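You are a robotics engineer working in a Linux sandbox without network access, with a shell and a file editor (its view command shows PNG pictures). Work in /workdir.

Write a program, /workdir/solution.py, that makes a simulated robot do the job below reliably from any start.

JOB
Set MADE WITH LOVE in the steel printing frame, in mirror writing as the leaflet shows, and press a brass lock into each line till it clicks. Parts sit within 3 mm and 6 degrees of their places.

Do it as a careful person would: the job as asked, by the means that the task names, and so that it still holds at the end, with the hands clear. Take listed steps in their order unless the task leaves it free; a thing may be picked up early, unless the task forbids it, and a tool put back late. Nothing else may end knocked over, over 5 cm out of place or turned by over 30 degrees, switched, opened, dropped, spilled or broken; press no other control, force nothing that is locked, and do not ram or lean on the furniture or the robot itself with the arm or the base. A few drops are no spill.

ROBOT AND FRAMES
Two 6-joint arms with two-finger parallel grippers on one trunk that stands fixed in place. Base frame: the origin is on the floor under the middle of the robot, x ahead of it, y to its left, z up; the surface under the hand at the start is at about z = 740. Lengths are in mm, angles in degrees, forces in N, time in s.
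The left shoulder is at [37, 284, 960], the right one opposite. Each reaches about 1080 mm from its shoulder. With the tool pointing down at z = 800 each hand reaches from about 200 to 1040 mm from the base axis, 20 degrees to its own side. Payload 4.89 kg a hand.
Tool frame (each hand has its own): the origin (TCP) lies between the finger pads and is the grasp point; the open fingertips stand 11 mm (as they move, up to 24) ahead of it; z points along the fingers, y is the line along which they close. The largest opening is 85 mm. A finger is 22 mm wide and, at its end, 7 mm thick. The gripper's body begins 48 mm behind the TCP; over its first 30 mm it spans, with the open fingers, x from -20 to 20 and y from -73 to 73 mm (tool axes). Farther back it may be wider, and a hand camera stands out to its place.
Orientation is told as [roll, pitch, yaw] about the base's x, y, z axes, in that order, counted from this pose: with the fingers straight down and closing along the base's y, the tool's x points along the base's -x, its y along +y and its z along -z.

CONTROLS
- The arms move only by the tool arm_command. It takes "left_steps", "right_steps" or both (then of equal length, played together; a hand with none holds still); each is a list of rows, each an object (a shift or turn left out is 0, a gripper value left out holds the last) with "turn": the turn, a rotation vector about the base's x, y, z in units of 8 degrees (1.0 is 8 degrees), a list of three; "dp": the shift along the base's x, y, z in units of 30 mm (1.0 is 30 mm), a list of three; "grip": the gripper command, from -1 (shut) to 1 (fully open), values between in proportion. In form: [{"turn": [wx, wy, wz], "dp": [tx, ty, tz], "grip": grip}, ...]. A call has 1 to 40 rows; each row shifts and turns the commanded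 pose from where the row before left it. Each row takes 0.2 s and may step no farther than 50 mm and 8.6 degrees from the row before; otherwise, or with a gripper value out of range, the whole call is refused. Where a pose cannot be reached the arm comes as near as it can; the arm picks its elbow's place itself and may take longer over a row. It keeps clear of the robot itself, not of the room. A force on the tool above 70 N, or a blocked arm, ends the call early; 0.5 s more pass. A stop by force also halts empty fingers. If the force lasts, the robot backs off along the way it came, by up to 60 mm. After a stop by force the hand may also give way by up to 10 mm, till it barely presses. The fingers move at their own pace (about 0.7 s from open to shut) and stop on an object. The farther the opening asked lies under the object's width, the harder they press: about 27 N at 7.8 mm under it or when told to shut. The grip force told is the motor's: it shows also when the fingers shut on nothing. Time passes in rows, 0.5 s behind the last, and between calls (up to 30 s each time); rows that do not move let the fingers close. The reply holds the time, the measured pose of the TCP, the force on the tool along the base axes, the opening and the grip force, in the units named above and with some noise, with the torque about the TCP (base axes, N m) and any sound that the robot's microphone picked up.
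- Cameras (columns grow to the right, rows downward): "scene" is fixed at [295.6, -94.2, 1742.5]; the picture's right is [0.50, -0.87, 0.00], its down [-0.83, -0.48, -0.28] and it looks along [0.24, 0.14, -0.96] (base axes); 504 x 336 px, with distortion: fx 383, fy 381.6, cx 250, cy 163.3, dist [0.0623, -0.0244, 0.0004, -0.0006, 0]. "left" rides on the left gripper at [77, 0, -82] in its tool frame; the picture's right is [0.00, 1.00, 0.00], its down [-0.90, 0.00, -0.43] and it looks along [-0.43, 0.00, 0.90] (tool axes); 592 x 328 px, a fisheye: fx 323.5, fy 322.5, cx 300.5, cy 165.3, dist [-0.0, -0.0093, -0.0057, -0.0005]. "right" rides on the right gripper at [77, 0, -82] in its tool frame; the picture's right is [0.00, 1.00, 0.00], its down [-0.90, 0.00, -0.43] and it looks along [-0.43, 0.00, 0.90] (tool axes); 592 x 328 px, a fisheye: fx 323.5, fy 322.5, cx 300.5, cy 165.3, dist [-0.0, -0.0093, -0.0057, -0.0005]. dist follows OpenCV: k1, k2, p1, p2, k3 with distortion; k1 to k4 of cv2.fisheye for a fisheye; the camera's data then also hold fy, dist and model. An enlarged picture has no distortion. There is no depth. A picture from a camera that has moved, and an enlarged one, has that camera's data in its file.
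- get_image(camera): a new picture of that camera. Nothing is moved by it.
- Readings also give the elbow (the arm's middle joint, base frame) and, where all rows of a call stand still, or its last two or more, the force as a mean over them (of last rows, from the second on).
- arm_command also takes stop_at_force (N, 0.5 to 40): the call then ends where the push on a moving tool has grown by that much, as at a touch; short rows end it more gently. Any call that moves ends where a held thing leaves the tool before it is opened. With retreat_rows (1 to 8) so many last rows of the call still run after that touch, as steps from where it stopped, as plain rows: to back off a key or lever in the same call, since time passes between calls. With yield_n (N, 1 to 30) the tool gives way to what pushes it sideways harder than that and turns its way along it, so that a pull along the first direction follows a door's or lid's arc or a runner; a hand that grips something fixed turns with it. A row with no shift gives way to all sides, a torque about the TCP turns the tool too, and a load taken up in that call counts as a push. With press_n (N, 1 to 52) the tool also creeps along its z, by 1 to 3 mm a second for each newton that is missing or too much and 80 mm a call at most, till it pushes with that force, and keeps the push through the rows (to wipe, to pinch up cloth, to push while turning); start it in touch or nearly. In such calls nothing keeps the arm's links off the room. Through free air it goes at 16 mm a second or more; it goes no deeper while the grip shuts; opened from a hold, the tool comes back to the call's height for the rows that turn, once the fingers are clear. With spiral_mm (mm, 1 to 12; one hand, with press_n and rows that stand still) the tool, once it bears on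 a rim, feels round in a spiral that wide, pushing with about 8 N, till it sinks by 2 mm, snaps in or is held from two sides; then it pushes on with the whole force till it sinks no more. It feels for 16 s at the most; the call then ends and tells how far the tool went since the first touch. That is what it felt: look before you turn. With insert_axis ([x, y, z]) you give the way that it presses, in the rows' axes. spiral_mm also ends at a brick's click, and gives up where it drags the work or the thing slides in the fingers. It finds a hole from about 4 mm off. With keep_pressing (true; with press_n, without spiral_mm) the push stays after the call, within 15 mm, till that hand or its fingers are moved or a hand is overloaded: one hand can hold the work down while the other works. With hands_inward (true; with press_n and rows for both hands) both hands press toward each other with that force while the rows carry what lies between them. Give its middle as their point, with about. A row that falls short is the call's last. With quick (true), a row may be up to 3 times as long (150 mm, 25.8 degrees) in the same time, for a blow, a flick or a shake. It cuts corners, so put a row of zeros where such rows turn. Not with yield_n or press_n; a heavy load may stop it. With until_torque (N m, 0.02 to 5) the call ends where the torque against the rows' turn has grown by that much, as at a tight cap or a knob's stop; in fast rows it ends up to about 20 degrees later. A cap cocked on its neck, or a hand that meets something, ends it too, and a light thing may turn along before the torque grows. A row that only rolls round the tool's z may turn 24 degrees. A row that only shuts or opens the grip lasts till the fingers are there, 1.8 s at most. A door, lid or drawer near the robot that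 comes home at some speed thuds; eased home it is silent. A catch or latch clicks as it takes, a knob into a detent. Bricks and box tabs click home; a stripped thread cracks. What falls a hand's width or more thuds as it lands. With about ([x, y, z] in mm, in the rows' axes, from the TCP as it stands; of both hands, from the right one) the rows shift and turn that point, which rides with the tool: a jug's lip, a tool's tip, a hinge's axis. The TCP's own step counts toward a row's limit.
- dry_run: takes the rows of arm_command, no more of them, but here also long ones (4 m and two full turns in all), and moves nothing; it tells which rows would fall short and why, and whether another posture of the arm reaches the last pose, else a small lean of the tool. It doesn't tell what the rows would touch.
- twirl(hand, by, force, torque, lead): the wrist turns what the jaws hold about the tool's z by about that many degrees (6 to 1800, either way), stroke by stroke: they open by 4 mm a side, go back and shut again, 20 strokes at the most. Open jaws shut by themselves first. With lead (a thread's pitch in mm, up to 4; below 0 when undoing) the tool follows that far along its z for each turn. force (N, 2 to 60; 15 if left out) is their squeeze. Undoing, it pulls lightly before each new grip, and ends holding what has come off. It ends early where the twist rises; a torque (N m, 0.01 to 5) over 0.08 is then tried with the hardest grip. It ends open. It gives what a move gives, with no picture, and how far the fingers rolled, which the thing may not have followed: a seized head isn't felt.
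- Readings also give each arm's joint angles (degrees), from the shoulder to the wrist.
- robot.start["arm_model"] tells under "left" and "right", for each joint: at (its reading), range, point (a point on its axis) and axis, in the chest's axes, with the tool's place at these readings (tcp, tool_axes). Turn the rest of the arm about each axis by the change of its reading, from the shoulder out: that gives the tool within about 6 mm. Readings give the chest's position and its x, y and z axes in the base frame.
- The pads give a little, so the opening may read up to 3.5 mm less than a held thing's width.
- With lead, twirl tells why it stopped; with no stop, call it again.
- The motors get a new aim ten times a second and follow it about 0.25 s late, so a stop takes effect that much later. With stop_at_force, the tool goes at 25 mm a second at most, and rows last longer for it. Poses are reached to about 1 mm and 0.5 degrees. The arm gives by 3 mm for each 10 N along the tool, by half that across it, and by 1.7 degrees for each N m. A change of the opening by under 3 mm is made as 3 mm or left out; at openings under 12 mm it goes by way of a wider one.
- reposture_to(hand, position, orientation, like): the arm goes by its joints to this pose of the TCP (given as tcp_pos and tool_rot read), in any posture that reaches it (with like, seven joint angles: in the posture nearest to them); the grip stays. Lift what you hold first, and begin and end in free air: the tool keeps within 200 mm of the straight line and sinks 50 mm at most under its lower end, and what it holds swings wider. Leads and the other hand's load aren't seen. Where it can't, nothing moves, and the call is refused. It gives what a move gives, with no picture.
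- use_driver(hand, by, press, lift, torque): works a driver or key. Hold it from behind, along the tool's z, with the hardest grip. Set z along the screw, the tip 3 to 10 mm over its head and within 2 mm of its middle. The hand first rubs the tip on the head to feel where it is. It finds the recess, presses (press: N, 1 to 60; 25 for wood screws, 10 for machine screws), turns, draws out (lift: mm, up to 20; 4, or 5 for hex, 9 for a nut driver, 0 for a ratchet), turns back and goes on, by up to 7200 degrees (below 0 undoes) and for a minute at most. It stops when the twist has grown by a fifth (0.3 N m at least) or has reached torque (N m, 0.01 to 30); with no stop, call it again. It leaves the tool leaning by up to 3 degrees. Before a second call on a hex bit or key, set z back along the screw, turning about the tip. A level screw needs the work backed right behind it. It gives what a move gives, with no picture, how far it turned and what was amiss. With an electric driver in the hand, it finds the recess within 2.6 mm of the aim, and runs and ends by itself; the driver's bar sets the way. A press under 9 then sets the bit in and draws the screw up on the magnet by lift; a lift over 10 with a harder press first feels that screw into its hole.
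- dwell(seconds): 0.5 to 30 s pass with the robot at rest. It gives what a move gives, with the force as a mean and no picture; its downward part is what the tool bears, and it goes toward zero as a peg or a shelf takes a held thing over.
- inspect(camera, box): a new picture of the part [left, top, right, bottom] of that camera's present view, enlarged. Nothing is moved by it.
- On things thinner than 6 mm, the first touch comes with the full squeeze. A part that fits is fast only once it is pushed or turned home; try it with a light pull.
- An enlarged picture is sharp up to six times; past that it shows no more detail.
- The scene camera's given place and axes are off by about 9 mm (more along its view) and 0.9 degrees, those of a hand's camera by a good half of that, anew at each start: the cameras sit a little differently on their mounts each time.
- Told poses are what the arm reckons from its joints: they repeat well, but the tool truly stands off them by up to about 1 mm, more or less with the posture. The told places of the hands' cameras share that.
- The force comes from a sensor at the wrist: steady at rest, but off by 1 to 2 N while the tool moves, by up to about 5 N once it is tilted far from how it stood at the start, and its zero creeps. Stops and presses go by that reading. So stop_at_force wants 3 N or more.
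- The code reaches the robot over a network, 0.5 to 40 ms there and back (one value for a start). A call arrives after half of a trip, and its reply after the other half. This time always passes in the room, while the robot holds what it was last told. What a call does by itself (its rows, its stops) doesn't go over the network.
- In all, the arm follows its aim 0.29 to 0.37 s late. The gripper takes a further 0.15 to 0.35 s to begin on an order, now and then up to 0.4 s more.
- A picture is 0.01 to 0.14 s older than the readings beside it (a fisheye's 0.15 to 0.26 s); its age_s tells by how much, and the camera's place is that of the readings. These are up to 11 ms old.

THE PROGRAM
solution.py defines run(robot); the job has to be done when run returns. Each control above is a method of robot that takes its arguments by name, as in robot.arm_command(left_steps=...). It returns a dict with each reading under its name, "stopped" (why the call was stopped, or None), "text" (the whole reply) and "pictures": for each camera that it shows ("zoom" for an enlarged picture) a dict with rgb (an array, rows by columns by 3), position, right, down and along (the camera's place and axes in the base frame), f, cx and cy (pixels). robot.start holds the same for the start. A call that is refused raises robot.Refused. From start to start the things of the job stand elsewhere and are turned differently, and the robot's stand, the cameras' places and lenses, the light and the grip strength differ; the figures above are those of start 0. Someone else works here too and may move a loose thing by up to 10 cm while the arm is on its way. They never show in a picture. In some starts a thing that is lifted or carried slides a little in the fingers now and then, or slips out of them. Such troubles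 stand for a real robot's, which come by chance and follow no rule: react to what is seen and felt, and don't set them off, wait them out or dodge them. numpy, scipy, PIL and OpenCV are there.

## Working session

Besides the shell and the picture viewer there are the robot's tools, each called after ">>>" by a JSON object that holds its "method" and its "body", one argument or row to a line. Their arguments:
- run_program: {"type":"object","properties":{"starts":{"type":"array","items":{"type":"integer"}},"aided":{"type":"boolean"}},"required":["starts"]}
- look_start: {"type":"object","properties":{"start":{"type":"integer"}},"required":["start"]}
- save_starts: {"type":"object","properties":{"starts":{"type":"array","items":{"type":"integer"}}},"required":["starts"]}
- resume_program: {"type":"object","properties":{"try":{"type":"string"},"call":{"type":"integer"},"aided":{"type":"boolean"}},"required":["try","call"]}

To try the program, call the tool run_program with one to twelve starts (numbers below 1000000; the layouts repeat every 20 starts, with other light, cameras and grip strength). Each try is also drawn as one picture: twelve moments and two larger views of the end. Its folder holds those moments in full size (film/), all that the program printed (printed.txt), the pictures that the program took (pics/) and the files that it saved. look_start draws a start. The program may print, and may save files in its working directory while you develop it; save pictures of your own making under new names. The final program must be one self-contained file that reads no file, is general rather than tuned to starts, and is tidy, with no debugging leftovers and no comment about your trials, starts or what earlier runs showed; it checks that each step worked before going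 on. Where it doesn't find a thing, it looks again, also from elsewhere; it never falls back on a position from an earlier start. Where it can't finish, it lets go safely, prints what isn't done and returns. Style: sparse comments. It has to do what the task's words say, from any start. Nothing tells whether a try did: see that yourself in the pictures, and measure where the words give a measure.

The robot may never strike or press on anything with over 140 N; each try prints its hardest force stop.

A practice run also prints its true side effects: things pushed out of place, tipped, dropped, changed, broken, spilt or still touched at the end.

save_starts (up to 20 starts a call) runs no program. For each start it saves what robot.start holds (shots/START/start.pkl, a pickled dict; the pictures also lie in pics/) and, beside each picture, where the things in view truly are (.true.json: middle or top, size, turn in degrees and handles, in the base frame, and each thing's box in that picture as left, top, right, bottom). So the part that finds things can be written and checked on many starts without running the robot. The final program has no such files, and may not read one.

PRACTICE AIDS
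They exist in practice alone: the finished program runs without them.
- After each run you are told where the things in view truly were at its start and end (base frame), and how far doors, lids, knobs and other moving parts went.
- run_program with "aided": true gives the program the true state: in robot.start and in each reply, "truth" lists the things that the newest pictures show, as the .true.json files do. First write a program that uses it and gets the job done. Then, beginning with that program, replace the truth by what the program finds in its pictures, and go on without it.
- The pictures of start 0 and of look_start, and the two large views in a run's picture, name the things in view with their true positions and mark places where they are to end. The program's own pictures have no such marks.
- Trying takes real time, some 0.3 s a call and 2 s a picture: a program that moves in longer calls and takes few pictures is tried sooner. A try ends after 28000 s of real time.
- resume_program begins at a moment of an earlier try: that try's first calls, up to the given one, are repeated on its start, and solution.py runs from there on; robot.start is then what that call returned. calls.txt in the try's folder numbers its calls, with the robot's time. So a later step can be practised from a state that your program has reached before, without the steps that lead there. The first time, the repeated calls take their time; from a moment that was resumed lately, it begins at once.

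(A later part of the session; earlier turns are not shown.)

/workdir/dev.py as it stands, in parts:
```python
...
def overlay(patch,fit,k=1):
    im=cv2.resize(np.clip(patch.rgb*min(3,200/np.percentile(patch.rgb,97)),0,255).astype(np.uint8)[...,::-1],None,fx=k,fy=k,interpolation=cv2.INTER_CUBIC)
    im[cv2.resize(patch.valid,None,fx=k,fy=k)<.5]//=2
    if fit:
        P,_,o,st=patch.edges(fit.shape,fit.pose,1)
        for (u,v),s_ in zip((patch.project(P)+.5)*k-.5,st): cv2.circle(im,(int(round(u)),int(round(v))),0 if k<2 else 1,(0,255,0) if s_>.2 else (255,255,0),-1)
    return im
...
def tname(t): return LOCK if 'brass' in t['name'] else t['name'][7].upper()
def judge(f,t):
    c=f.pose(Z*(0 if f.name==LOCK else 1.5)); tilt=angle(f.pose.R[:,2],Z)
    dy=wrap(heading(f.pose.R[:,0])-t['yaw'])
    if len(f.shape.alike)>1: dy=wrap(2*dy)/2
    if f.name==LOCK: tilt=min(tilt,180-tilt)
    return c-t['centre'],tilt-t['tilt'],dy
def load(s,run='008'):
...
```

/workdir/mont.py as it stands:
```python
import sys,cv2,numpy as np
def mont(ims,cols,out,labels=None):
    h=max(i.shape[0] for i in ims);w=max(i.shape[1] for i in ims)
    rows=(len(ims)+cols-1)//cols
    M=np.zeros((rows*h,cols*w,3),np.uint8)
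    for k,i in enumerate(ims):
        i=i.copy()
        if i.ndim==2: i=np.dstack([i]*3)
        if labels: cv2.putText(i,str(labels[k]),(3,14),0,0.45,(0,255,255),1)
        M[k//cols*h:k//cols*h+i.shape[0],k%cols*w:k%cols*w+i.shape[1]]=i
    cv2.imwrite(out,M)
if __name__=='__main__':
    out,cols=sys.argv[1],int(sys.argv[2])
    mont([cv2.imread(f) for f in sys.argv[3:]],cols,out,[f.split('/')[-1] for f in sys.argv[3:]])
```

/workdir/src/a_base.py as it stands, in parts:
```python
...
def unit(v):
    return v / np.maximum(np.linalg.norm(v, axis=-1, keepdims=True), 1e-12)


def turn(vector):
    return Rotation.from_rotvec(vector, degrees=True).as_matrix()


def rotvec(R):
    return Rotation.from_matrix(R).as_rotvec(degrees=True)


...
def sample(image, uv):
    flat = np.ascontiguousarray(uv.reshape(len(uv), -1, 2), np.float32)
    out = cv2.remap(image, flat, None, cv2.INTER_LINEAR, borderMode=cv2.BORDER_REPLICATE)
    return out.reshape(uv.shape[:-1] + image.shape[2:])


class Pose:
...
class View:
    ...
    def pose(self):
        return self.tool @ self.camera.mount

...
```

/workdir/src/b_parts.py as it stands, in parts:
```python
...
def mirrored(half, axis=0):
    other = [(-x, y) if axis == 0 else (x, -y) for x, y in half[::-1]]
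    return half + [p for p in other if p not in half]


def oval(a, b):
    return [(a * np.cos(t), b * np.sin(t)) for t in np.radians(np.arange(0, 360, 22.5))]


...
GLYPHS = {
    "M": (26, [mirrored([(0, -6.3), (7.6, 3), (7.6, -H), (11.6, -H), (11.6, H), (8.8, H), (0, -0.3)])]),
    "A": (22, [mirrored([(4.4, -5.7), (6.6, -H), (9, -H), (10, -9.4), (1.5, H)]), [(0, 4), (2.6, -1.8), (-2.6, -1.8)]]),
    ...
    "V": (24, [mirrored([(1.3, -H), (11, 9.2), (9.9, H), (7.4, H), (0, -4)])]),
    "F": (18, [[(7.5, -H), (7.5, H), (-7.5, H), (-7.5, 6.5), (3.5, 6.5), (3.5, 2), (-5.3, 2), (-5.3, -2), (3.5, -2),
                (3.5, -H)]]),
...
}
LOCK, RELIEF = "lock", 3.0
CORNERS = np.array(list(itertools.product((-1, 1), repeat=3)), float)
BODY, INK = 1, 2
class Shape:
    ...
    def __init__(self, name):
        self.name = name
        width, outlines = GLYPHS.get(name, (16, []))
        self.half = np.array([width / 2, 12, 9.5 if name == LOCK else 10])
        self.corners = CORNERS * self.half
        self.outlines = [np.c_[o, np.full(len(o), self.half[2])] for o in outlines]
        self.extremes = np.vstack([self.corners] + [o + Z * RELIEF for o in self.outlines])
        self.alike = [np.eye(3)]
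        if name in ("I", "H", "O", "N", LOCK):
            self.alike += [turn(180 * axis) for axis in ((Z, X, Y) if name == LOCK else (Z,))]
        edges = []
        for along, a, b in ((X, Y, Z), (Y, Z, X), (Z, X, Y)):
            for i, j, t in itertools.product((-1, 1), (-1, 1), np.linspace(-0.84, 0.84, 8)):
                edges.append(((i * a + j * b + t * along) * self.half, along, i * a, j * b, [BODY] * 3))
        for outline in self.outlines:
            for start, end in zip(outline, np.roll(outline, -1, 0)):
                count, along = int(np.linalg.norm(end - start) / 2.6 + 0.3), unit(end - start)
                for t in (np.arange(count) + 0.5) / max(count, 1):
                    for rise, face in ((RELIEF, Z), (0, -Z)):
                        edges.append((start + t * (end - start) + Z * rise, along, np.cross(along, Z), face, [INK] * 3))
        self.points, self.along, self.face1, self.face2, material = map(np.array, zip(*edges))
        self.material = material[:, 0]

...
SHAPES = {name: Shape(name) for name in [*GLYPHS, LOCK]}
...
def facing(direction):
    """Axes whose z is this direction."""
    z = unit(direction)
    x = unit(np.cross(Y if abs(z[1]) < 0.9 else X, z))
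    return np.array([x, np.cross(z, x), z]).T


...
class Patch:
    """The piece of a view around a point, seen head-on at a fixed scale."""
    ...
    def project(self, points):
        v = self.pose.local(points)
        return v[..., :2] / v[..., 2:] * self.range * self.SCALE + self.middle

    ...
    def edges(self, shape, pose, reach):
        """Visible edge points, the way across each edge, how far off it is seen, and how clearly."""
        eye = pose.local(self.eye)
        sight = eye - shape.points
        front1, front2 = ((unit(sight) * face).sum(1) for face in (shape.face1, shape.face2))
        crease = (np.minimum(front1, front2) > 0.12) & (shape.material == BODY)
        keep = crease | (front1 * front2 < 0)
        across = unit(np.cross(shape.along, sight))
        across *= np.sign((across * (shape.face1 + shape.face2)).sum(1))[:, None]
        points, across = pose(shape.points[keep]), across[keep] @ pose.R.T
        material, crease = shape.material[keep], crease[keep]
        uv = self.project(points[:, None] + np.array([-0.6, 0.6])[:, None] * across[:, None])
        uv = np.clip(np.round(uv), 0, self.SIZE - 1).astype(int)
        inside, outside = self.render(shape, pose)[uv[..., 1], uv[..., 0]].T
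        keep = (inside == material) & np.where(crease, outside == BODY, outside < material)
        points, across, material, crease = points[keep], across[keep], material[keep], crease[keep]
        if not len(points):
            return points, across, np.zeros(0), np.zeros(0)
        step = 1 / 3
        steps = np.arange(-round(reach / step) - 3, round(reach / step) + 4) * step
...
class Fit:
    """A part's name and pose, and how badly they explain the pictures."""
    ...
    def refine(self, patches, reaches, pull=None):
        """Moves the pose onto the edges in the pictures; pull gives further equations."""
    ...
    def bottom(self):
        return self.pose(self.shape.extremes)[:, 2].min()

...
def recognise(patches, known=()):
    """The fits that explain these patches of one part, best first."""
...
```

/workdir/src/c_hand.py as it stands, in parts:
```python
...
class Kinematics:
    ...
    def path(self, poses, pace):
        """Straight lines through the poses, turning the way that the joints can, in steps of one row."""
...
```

View /workdir/view/a.png

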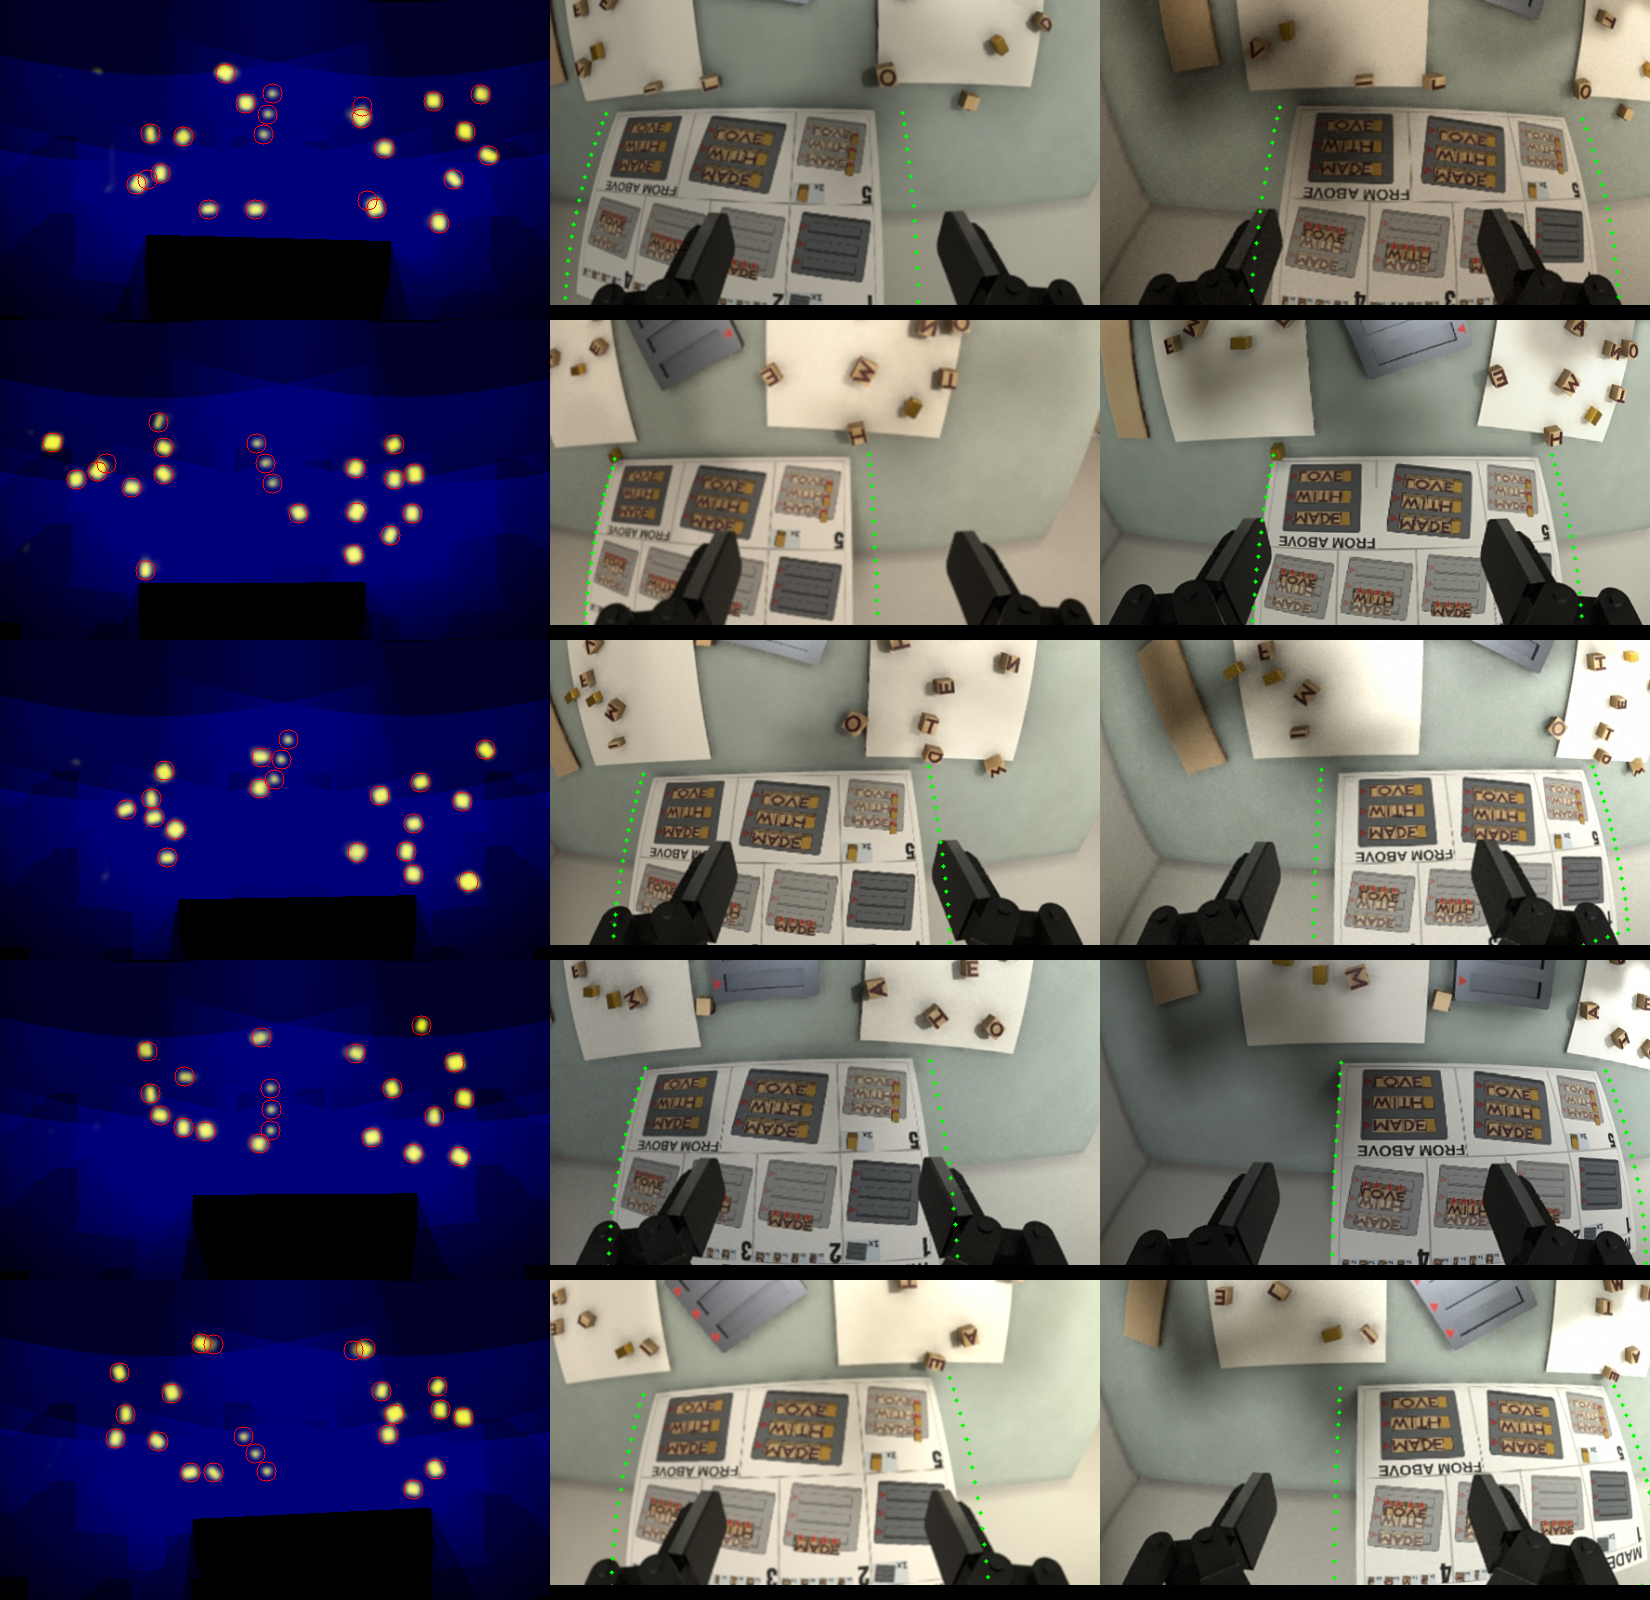

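```bash
cd /workdir && python - <<'E'
s=open('src/b_parts.py').read()
s=s.replace('''LOCK, RELIEF = "lock", 3.0''','''LOCK, RELIEF, ROUNDING = "lock", 3.0, 0.8''')
s=s.replace('''        points, across = pose(shape.points[keep]), across[keep] @ pose.R.T
''','''        corner = shape.face1 + shape.face2
        bulge = np.where(crease[:, None], unit(corner), across) - corner
        points = shape.points + ROUNDING * bulge * (shape.material == BODY)[:, None]
        points, across = pose(points[keep]), across[keep] @ pose.R.T
''')
s=s.replace("np.array([-0.6, 0.6])[:, None] * across","np.array([-0.6, 0.9])[:, None] * across")
open('src/b_parts.py','w').write(s)
E
cat > t7.py <<'E'
from dev import *
import time,collections
def groups(ss):
    for s in ss:
        V,cams,out,T=load(s); G=collections.OrderedDict()
        for v in V:
            if v.name=='near': G.setdefault(tuple(v.point),[]).append(v)
        for p,vs in G.items(): yield s,np.array(p),vs,vs[0].truth
if __name__=='__main__':
  ims=[];lb=[];E=collections.defaultdict(list)
  for s,p,vs,t in groups((20,21,23,24,25,26,27)):
    P=[Patch(v,p+[2,-2,0]) for v in vs]
    for n in sorted({1,len(P)}):
        F=recognise(P[:n])
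        if not F: print('none',s,t and tname(t));continue
        f=F[0]; txt=f'{s} n{n} {t and tname(t)} T{t and t["tilt"]} -> {f.name} c{f.cost:.0f} s{f.support:.2f} {[(g.name,round(g.cost)) for g in F[1:3]]}'
        if not t:
            if n==len(P): print(txt,f.bottom.round(1)); ims.append(overlay(P[0],f));lb.append(f'{s} {f.name}')
            continue
        e,dt,dy=judge(f,t)
        if f.name!=tname(t) or abs(dt)>4 or (abs(dy)>3 and t['tilt']<60) or abs(e).max()>4:
            print(txt,e.round(1),'%.0f %.0f'%(dt,dy)); ims.append(overlay(P[0],f));lb.append(f'{s} {n} {f.name}')
        elif not t['tilt']: E[f.name,n].append([*e,dt,dy,f.cost,f.support,(F[1].cost if F[1:] else 999)-f.cost])
  for k,v in sorted(E.items()): print(k,len(v),np.mean(v,0).round(1),'zsd',np.std(v,0)[2].round(1),'minsup %.2f minmargin %.0f'%tuple(np.min(v,0)[-2:]))
  mont(ims[:56],8,'view/a.png',lb)
E
python t7.py
```

```text
20 n1 A T90 -> D c57 s0.82 [('T', 57), ('D', 62)] [-3.5  0.9  9.6] 64 -174
20 n2 None TNone -> N c257 s0.60 [('I', 340), ('H', 354)] 747.1
20 n2 None TNone -> F c187 s0.69 [('I', 236), ('E', 277)] 746.6
20 n2 None TNone -> I c556 s0.21 [('I', 585), ('I', 654)] 745.2
21 n2 None TNone -> N c287 s0.68 [('H', 362), ('I', 367)] 747.6
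21 n2 None TNone -> I c570 s0.13 [('I', 659), ('I', 665)] 740.4
21 n2 None TNone -> F c172 s0.75 [('I', 243), ('E', 261)] 747.0
23 n1 lock T0 -> lock c31 s0.92 [('lock', 35), ('lock', 45)] [ 2.4 -0.6 -5.5] 3 -1
23 n2 None TNone -> N c258 s0.58 [('H', 334), ('I', 337)] 745.3
23 n1 L T90 -> F c60 s0.93 [('L', 66), ('E', 73)] [-1.3 -0.4  1. ] 0 -59
23 n1 E T90 -> A c64 s0.89 [('F', 66), ('E', 67)] [-1.5 -0.3  4.4] 0 -180
23 n1 lock T0 -> lock c29 s0.86 [('lock', 44), ('lock', 50)] [ 0.7 -0.1 -3.6] 4 -1
23 n2 None TNone -> F c160 s0.75 [('I', 232), ('E', 248)] 746.0
23 n2 None TNone -> E c48 s0.90 [('F', 51), ('E', 53)] 739.0
24 n1 lock T90 -> lock c46 s0.79 [('lock', 49), ('lock', 57)] [ 1.1 -0.2  1.5] -68 2
24 n2 None TNone -> N c248 s0.57 [('H', 311), ('I', 343)] 745.4
24 n2 None TNone -> F c184 s0.70 [('I', 240), ('E', 276)] 747.2
24 n2 None TNone -> I c577 s0.15 [('I', 597), ('I', 673)] 746.1
25 n2 None TNone -> N c265 s0.59 [('H', 334), ('I', 338)] 745.8
25 n1 V T90 -> V c137 s0.93 [('V', 171), ('A', 173)] [-1.6 -0.2  4.4] 1 -1
25 n1 lock T0 -> lock c21 s0.95 [('lock', 30), ('lock', 39)] [ 1.  -0.2 -4. ] 2 -1
25 n2 None TNone -> F c172 s0.73 [('I', 237), ('E', 262)] 747.0
25 n2 None TNone -> I c508 s0.15 [('I', 657), ('I', 682)] 739.6
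26 n2 None TNone -> N c276 s0.64 [('I', 339), ('H', 354)] 747.4
26 n1 lock T0 -> lock c33 s0.90 [('lock', 38), ('lock', 47)] [ 1.  -0.3 -2.2] 5 -2
26 n2 None TNone -> F c178 s0.76 [('I', 236), ('E', 266)] 747.1
26 n2 None TNone -> I c569 s0.16 [('I', 593), ('I', 671)] 741.1
27 n1 H T64 -> L c59 s0.90 [('I', 66), ('L', 66)] [-2.  -0.   2.7] 3 -176
27 n1 lock T0 -> lock c27 s0.90 [('lock', 29), ('lock', 40)] [ 2.3  0.  -6. ] 2 1
27 n2 None TNone -> N c265 s0.55 [('I', 334), ('H', 360)] 744.9
27 n2 None TNone -> I c543 s0.18 [('I', 601), ('I', 619)] 740.1
27 n2 lock T0 -> lock c60 s0.80 [('lock', 104), ('lock', 114)] [-0.4 -0.2  1. ] 4 -1
27 n1 lock T0 -> lock c25 s0.89 [('lock', 42), ('lock', 44)] [ 1.7 -0.3 -4.4] 3 -1
27 n2 None TNone -> F c171 s0.73 [('I', 238), ('E', 258)] 746.8
('A', 1) 6 [-0.7 -0.1  1.2  0.3  0.  87.2  0.9 68.7] zsd 0.2 minsup 0.90 minmargin 44
('D', 1) 7 [  0.7  -0.3  -2.2   0.5   0.1  86.9   0.9 147.5] zsd 0.4 minsup 0.91 minmargin 131
('E', 1) 13 [  0.1  -0.1  -0.1   0.4  -0.  102.8   0.9  52.2] zsd 0.5 minsup 0.93 minmargin 39
('E', 2) 13 [  0.1  -0.1  -0.2   0.5  -0.  124.7   0.9  51.5] zsd 0.4 minsup 0.80 minmargin 42
('H', 1) 5 [  1.1  -0.5  -2.8   0.6   0.3  93.    0.9 116.3] zsd 0.6 minsup 0.92 minmargin 99
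('I', 1) 7 [ -0.2  -0.1  -0.1   0.6  -0.2  62.1   1.  129.6] zsd 0.5 minsup 0.95 minmargin 91
('I', 2) 7 [ -0.3  -0.1  -0.1   0.7  -0.2  72.6   0.9 205.8] zsd 0.5 minsup 0.87 minmargin 171
('L', 1) 4 [-0.3 -0.   0.1  1.  -0.1 85.7  0.9 92.5] zsd 0.3 minsup 0.92 minmargin 71
('M', 1) 5 [ -0.   -0.   -0.9   0.6  -0.3 109.7   1.  166.2] zsd 0.2 minsup 0.95 minmargin 145
('O', 1) 5 [  0.1  -0.4  -0.7   1.    0.1 118.3   0.9 173.4] zsd 0.8 minsup 0.84 minmargin 142
('T', 1) 7 [ -0.6  -0.2   1.2   0.6  -0.2  75.3   0.9 108.3] zsd 0.4 minsup 0.90 minmargin 76
('V', 1) 6 [ -1.3  -0.4   2.1   0.8  -0.  109.8   0.9 122.3] zsd 0.9 minsup 0.86 minmargin 104
('W', 1) 5 [  0.5  -0.4  -2.    1.1   0.  146.8   0.8 237.3] zsd 0.5 minsup 0.79 minmargin 204
('lock', 1) 12 [ 1.  -0.1 -2.7  1.4  0.1 25.9  1.  17.4] zsd 0.9 minsup 0.92 minmargin 4
('lock', 2) 17 [-0.  -0.1  0.3  1.7 -0.4 47.7  0.8 35.2] zsd 0.4 minsup 0.79 minmargin 10
```

View /workdir/view/a.png

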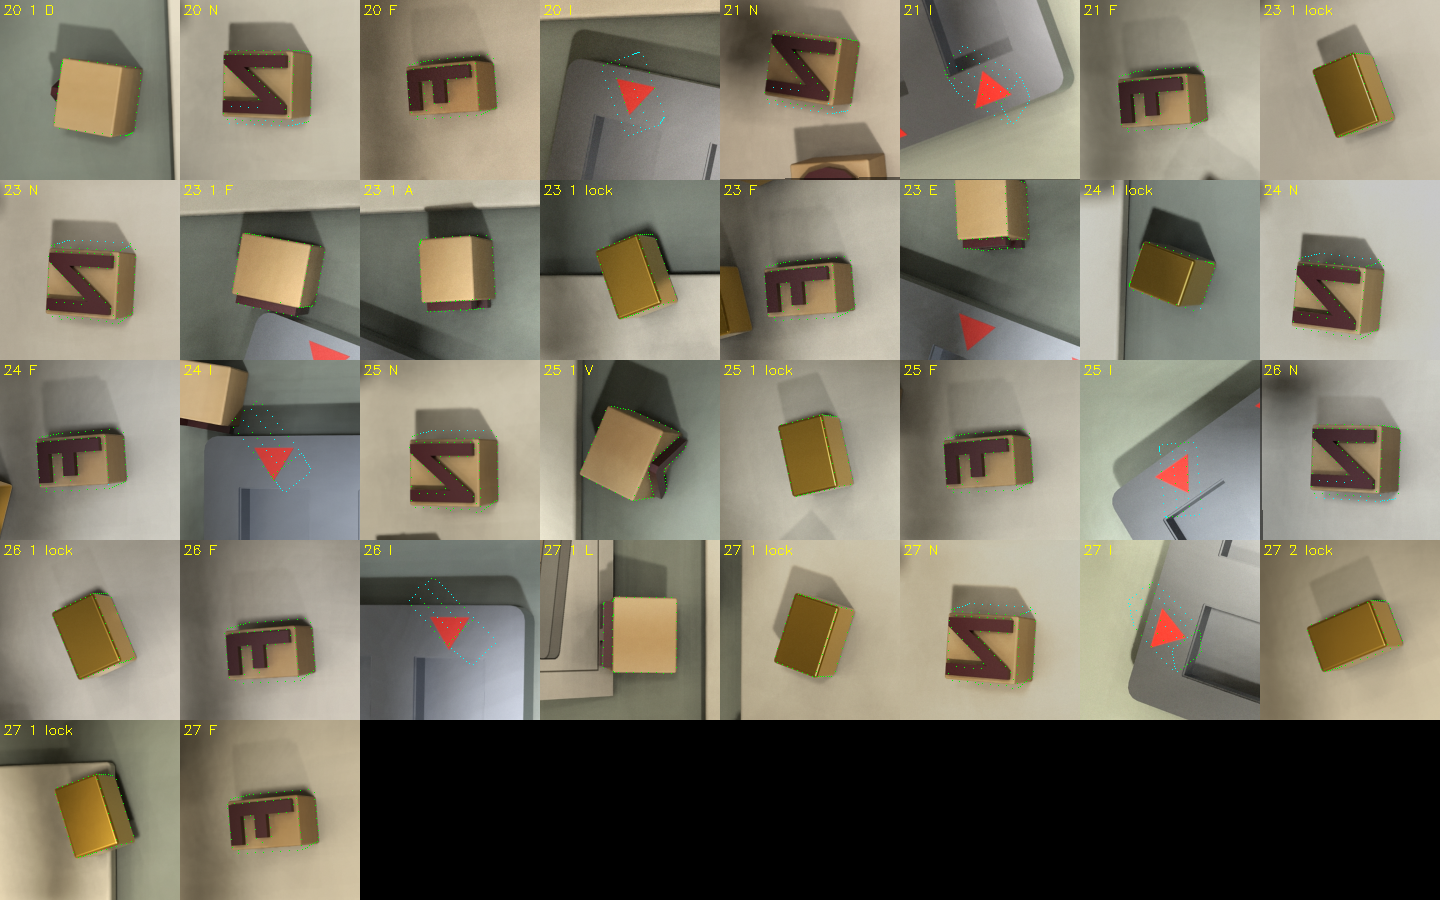

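```bash
cd /workdir && python - <<'E'
s=open('src/b_parts.py').read()
a=s.index('    "F": (18'); b=s.index('}\nLOCK')
s=s[:a]+'''    "F": (16, [[(6.5, -H), (6.5, H), (-6.5, H), (-6.5, 6.5), (2.5, 6.5), (2.5, 2), (-4.6, 2), (-4.6, -2), (2.5, -2),
                (2.5, -H)]]),
    "N": (20, [[(8.4, -H), (8.4, H), (5.4, H), (-4.4, -3), (-4.4, H), (-8.4, H), (-8.4, -H), (-5.4, -H), (4.4, 3),
                (4.4, -H)]]),
'''+s[b:]
open('src/b_parts.py','w').write(s)
E
cat > t8.py <<'E'
from t7 import *
import os
def flat(fit):
    w=np.zeros((3,6)); w[0,2]=w[1,3]=w[2,4]=30
    r=rotvec(facing(fit.pose.R[:,2]).T) if 0 else np.degrees(np.cross(fit.pose.R[:,2],Z))
    return w,30*np.array([748+fit.shape.half[2]-fit.pose.p[2],r[0],r[1]])
if not os.path.exists('/tmp/g.pkl'):
    G=[]
    for s,p,vs,t in groups((20,21,23,24,25,26,27)):
        if t and (t['tilt'] or t['foot_top_z'][0]<745): continue
        P=[Patch(v,p) for v in vs[:1]]; F=recognise(P)
        if F and F[0].support>.5 and abs(F[0].pose.R[2,2])>.95: G.append((F[0].name,F[0].pose,P))
    pickle.dump(G,open('/tmp/g.pkl','wb'))
G=pickle.load(open('/tmp/g.pkl','rb')); acc=collections.defaultdict(list); Zs=collections.defaultdict(list)
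k=12; g=(np.arange(32*k)+.5)/k-16; xy=np.stack(np.meshgrid(g,-g),-1)
for n,pose,P in G:
    if n==LOCK and pose.R[2,2]<0: pose=Pose(pose.p,pose.R@turn(X*180))
    f=Fit(n,pose).refine(P,(2,1.4,1,1),flat)
    top=f.shape.half[2]+(0 if n==LOCK else 3)
    pts=f.pose(np.dstack([xy,np.full(xy.shape[:2],top)])); v=P[0].view
    acc[n].append(np.log(sample(v.rgb,v.project(pts)).astype(float)+5))
    Zs[n].append(Fit(n,f.pose).refine(P,(1,1,1,1)).bottom-748)
ims=[]
for n in SHAPES:
    m=np.mean(acc[n],0); m=np.exp(m); im=np.clip(m/np.percentile(m,98)*255,0,255).astype(np.uint8)[...,::-1].copy()
    for o in SHAPES[n].outlines or [SHAPES[n].corners[[1,3,7,5]]]: cv2.polylines(im,[np.round((o[:,:2]*[1,-1]+16)*k-.5).astype(np.int32)],True,(0,255,0),1)
    for a in range(-14,15,2):
        for b in range(-14,15,2): im[(b+16)*k,(a+16)*k]=(255,255,0)
    ims.append(im[30:-30]); print(n,len(acc[n]),np.mean(Zs[n]).round(1),end='; ')
mont(ims,4,'view/a.png')
E
rm -f /tmp/g.pkl; python t8.py
```

```text
M 5 -0.6; A 6 1.6; D 7 -1.8; E 12 0.2; W 5 -1.7; I 7 0.2; T 6 1.5; H 5 -2.4; L 4 0.2; O 5 -0.4; V 6 2.3; F 7 0.8; N 7 11.7; lock 18 -3.6; 
```

View /workdir/view/a.png

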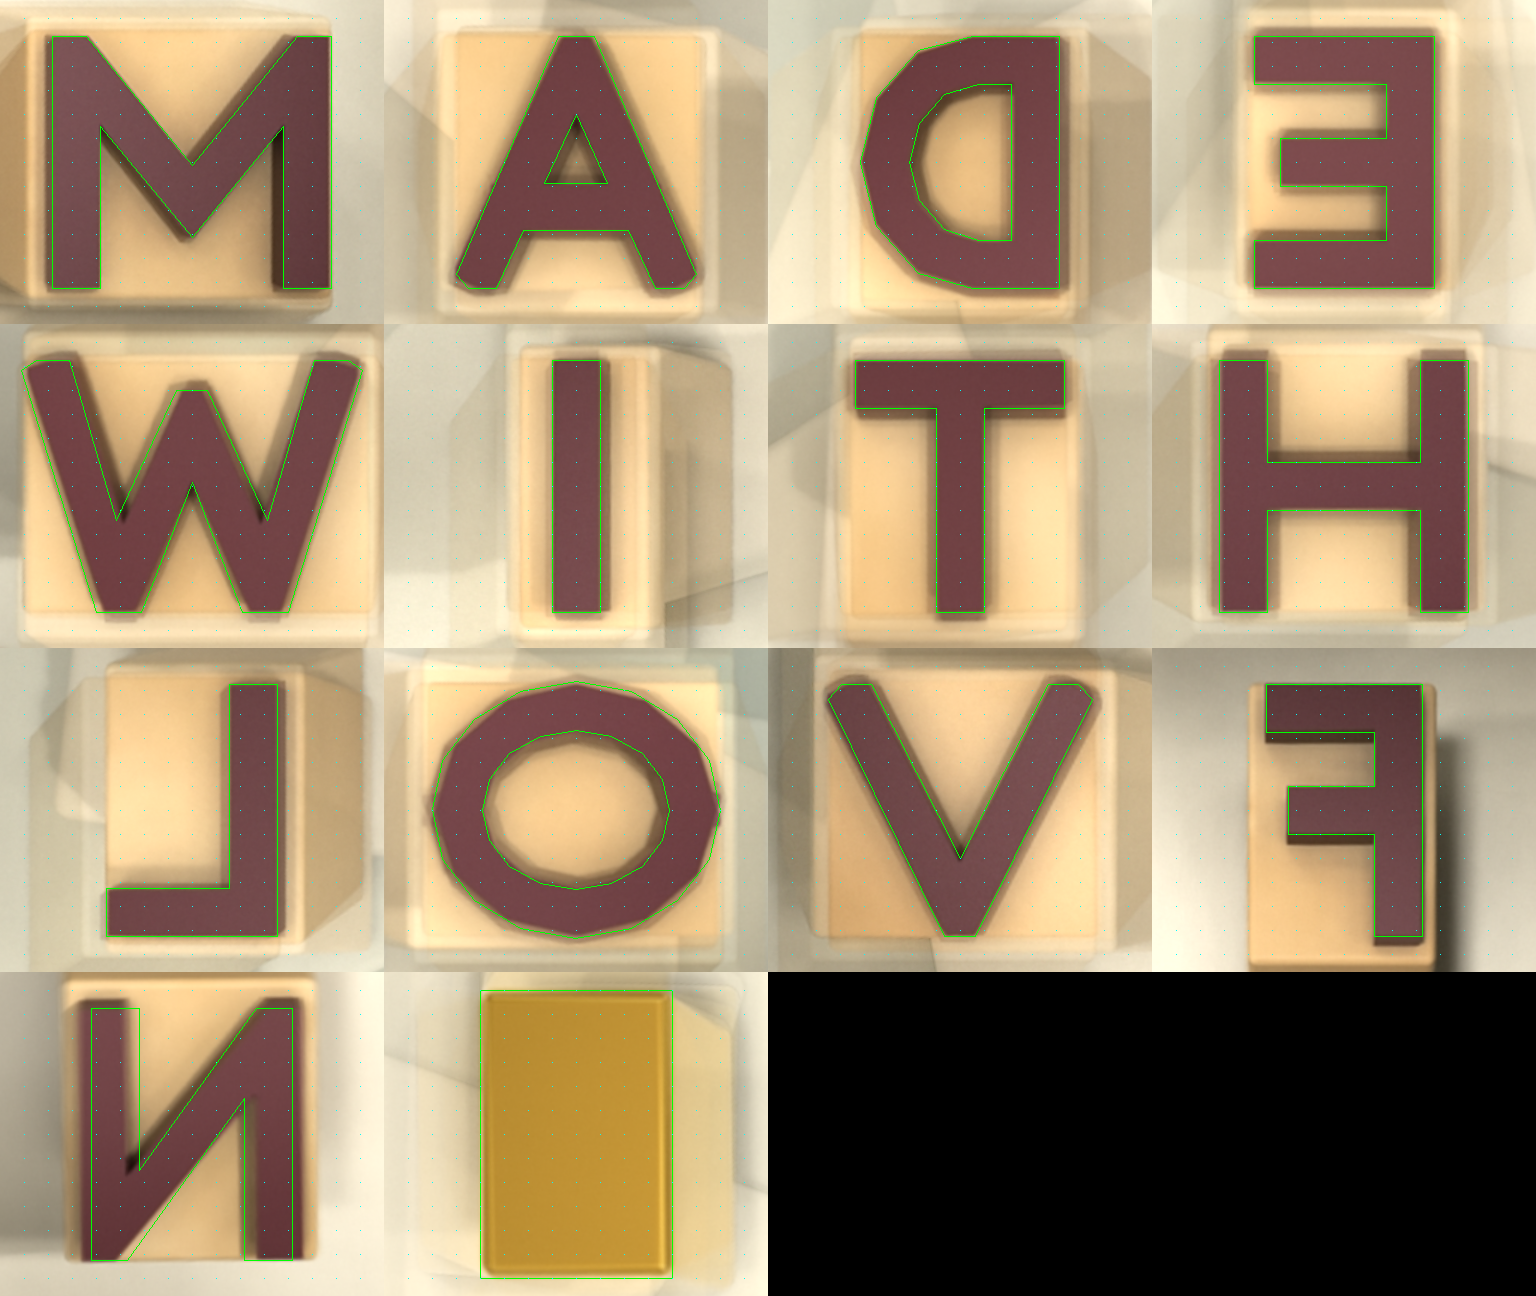

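```bash
cd /workdir && python - <<'E'
s=open('src/b_parts.py').read()
a=s.index('    "M": (26'); b=s.index('}\nLOCK')
s=s[:a]+'''    "M": (26, [mirrored([(0, -6.2), (7.5, 3), (7.5, -H), (11.5, -H), (11.5, H), (8.6, H), (0, 0)])]),
    "A": (22, [mirrored([(4.4, -5.8), (6.6, -10.8), (8.8, -10.8), (10, -9.4), (1.4, 10.7)]),
               [(0, 4), (2.6, -1.8), (-2.6, -1.8)]]),
    "D": (20, [mirrored([(8.3, H), (1, H), (-3.4, 9.2), (-6.9, 5.3), (-8.2, 0)], 1),
               mirrored([(-4.1, 0), (-3.3, 3.2), (-1.3, 5.6), (1.5, 6.5), (4.3, 6.5)], 1)]),
    "E": (18, [mirrored([(7.5, H), (-7.5, H), (-7.5, 6.5), (3.5, 6.5), (3.5, 2), (-5.3, 2)], 1)]),
    "W": (30, [mirrored([(0, 0.3), (4.2, -H), (7.8, -H), (14, 9.7), (12.8, 10.7), (10, 10.7), (6.1, -2.7), (1.3, 8)])]),
    "I": (12, [mirrored([(2, -H), (2, H)])]),
    "T": (20, [mirrored([(2, -H), (2, 6.5), (8.8, 6.5), (8.8, H)])]),
    "H": (24, [mirrored([(6.2, -2), (6.2, -H), (10.2, -H), (10.2, H), (6.2, H), (6.2, 2)])]),
    "L": (17, [[(7.1, -H), (7.1, H), (3.1, H), (3.1, -6.5), (-7.1, -6.5), (-7.1, -H)]]),
    "O": (26, [oval(11.9, 10.7), oval(7.8, 6.6)[::-1]]),
    "V": (24, [mirrored([(1.3, -10.7), (11.1, 9.3), (9.7, 10.8), (7.5, 10.8), (0, -4)])]),
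    "F": (16, [[(6.5, -H), (6.5, H), (-6.5, H), (-6.5, 6.5), (2.5, 6.5), (2.5, 2), (-4.7, 2), (-4.7, -2), (2.5, -2),
                (2.5, -H)]]),
    "N": (22, [[(9.4, -H), (9.4, H), (6.2, H), (-5.4, -3.3), (-5.4, H), (-9.4, H), (-9.4, -H), (-6.2, -H), (5.4, 3.3),
                (5.4, -H)]]),
'''+s[b:]
s=s.replace('''LOCK, RELIEF, ROUNDING = "lock", 3.0, 0.8''','''LOCK, RELIEF = "lock", 3.0''')
s=s.replace("ROUNDING * bulge","shape.rounding * bulge")
s=s.replace('''        self.corners = CORNERS * self.half
        self.outlines''','''        self.corners, self.rounding = CORNERS * self.half, 1.2 if name == LOCK else 0.8
        self.outlines''')
open('src/b_parts.py','w').write(s)
E
rm -f /tmp/g.pkl; python t8.py
```

```text
M 5 0.1; A 6 1.1; D 7 -1.4; E 12 0.2; W 5 -1.1; I 7 0.2; T 6 1.3; H 5 -1.1; L 4 0.2; O 5 -0.3; V 6 1.7; F 7 0.8; N 7 -3.5; lock 17 -2.1; 
```

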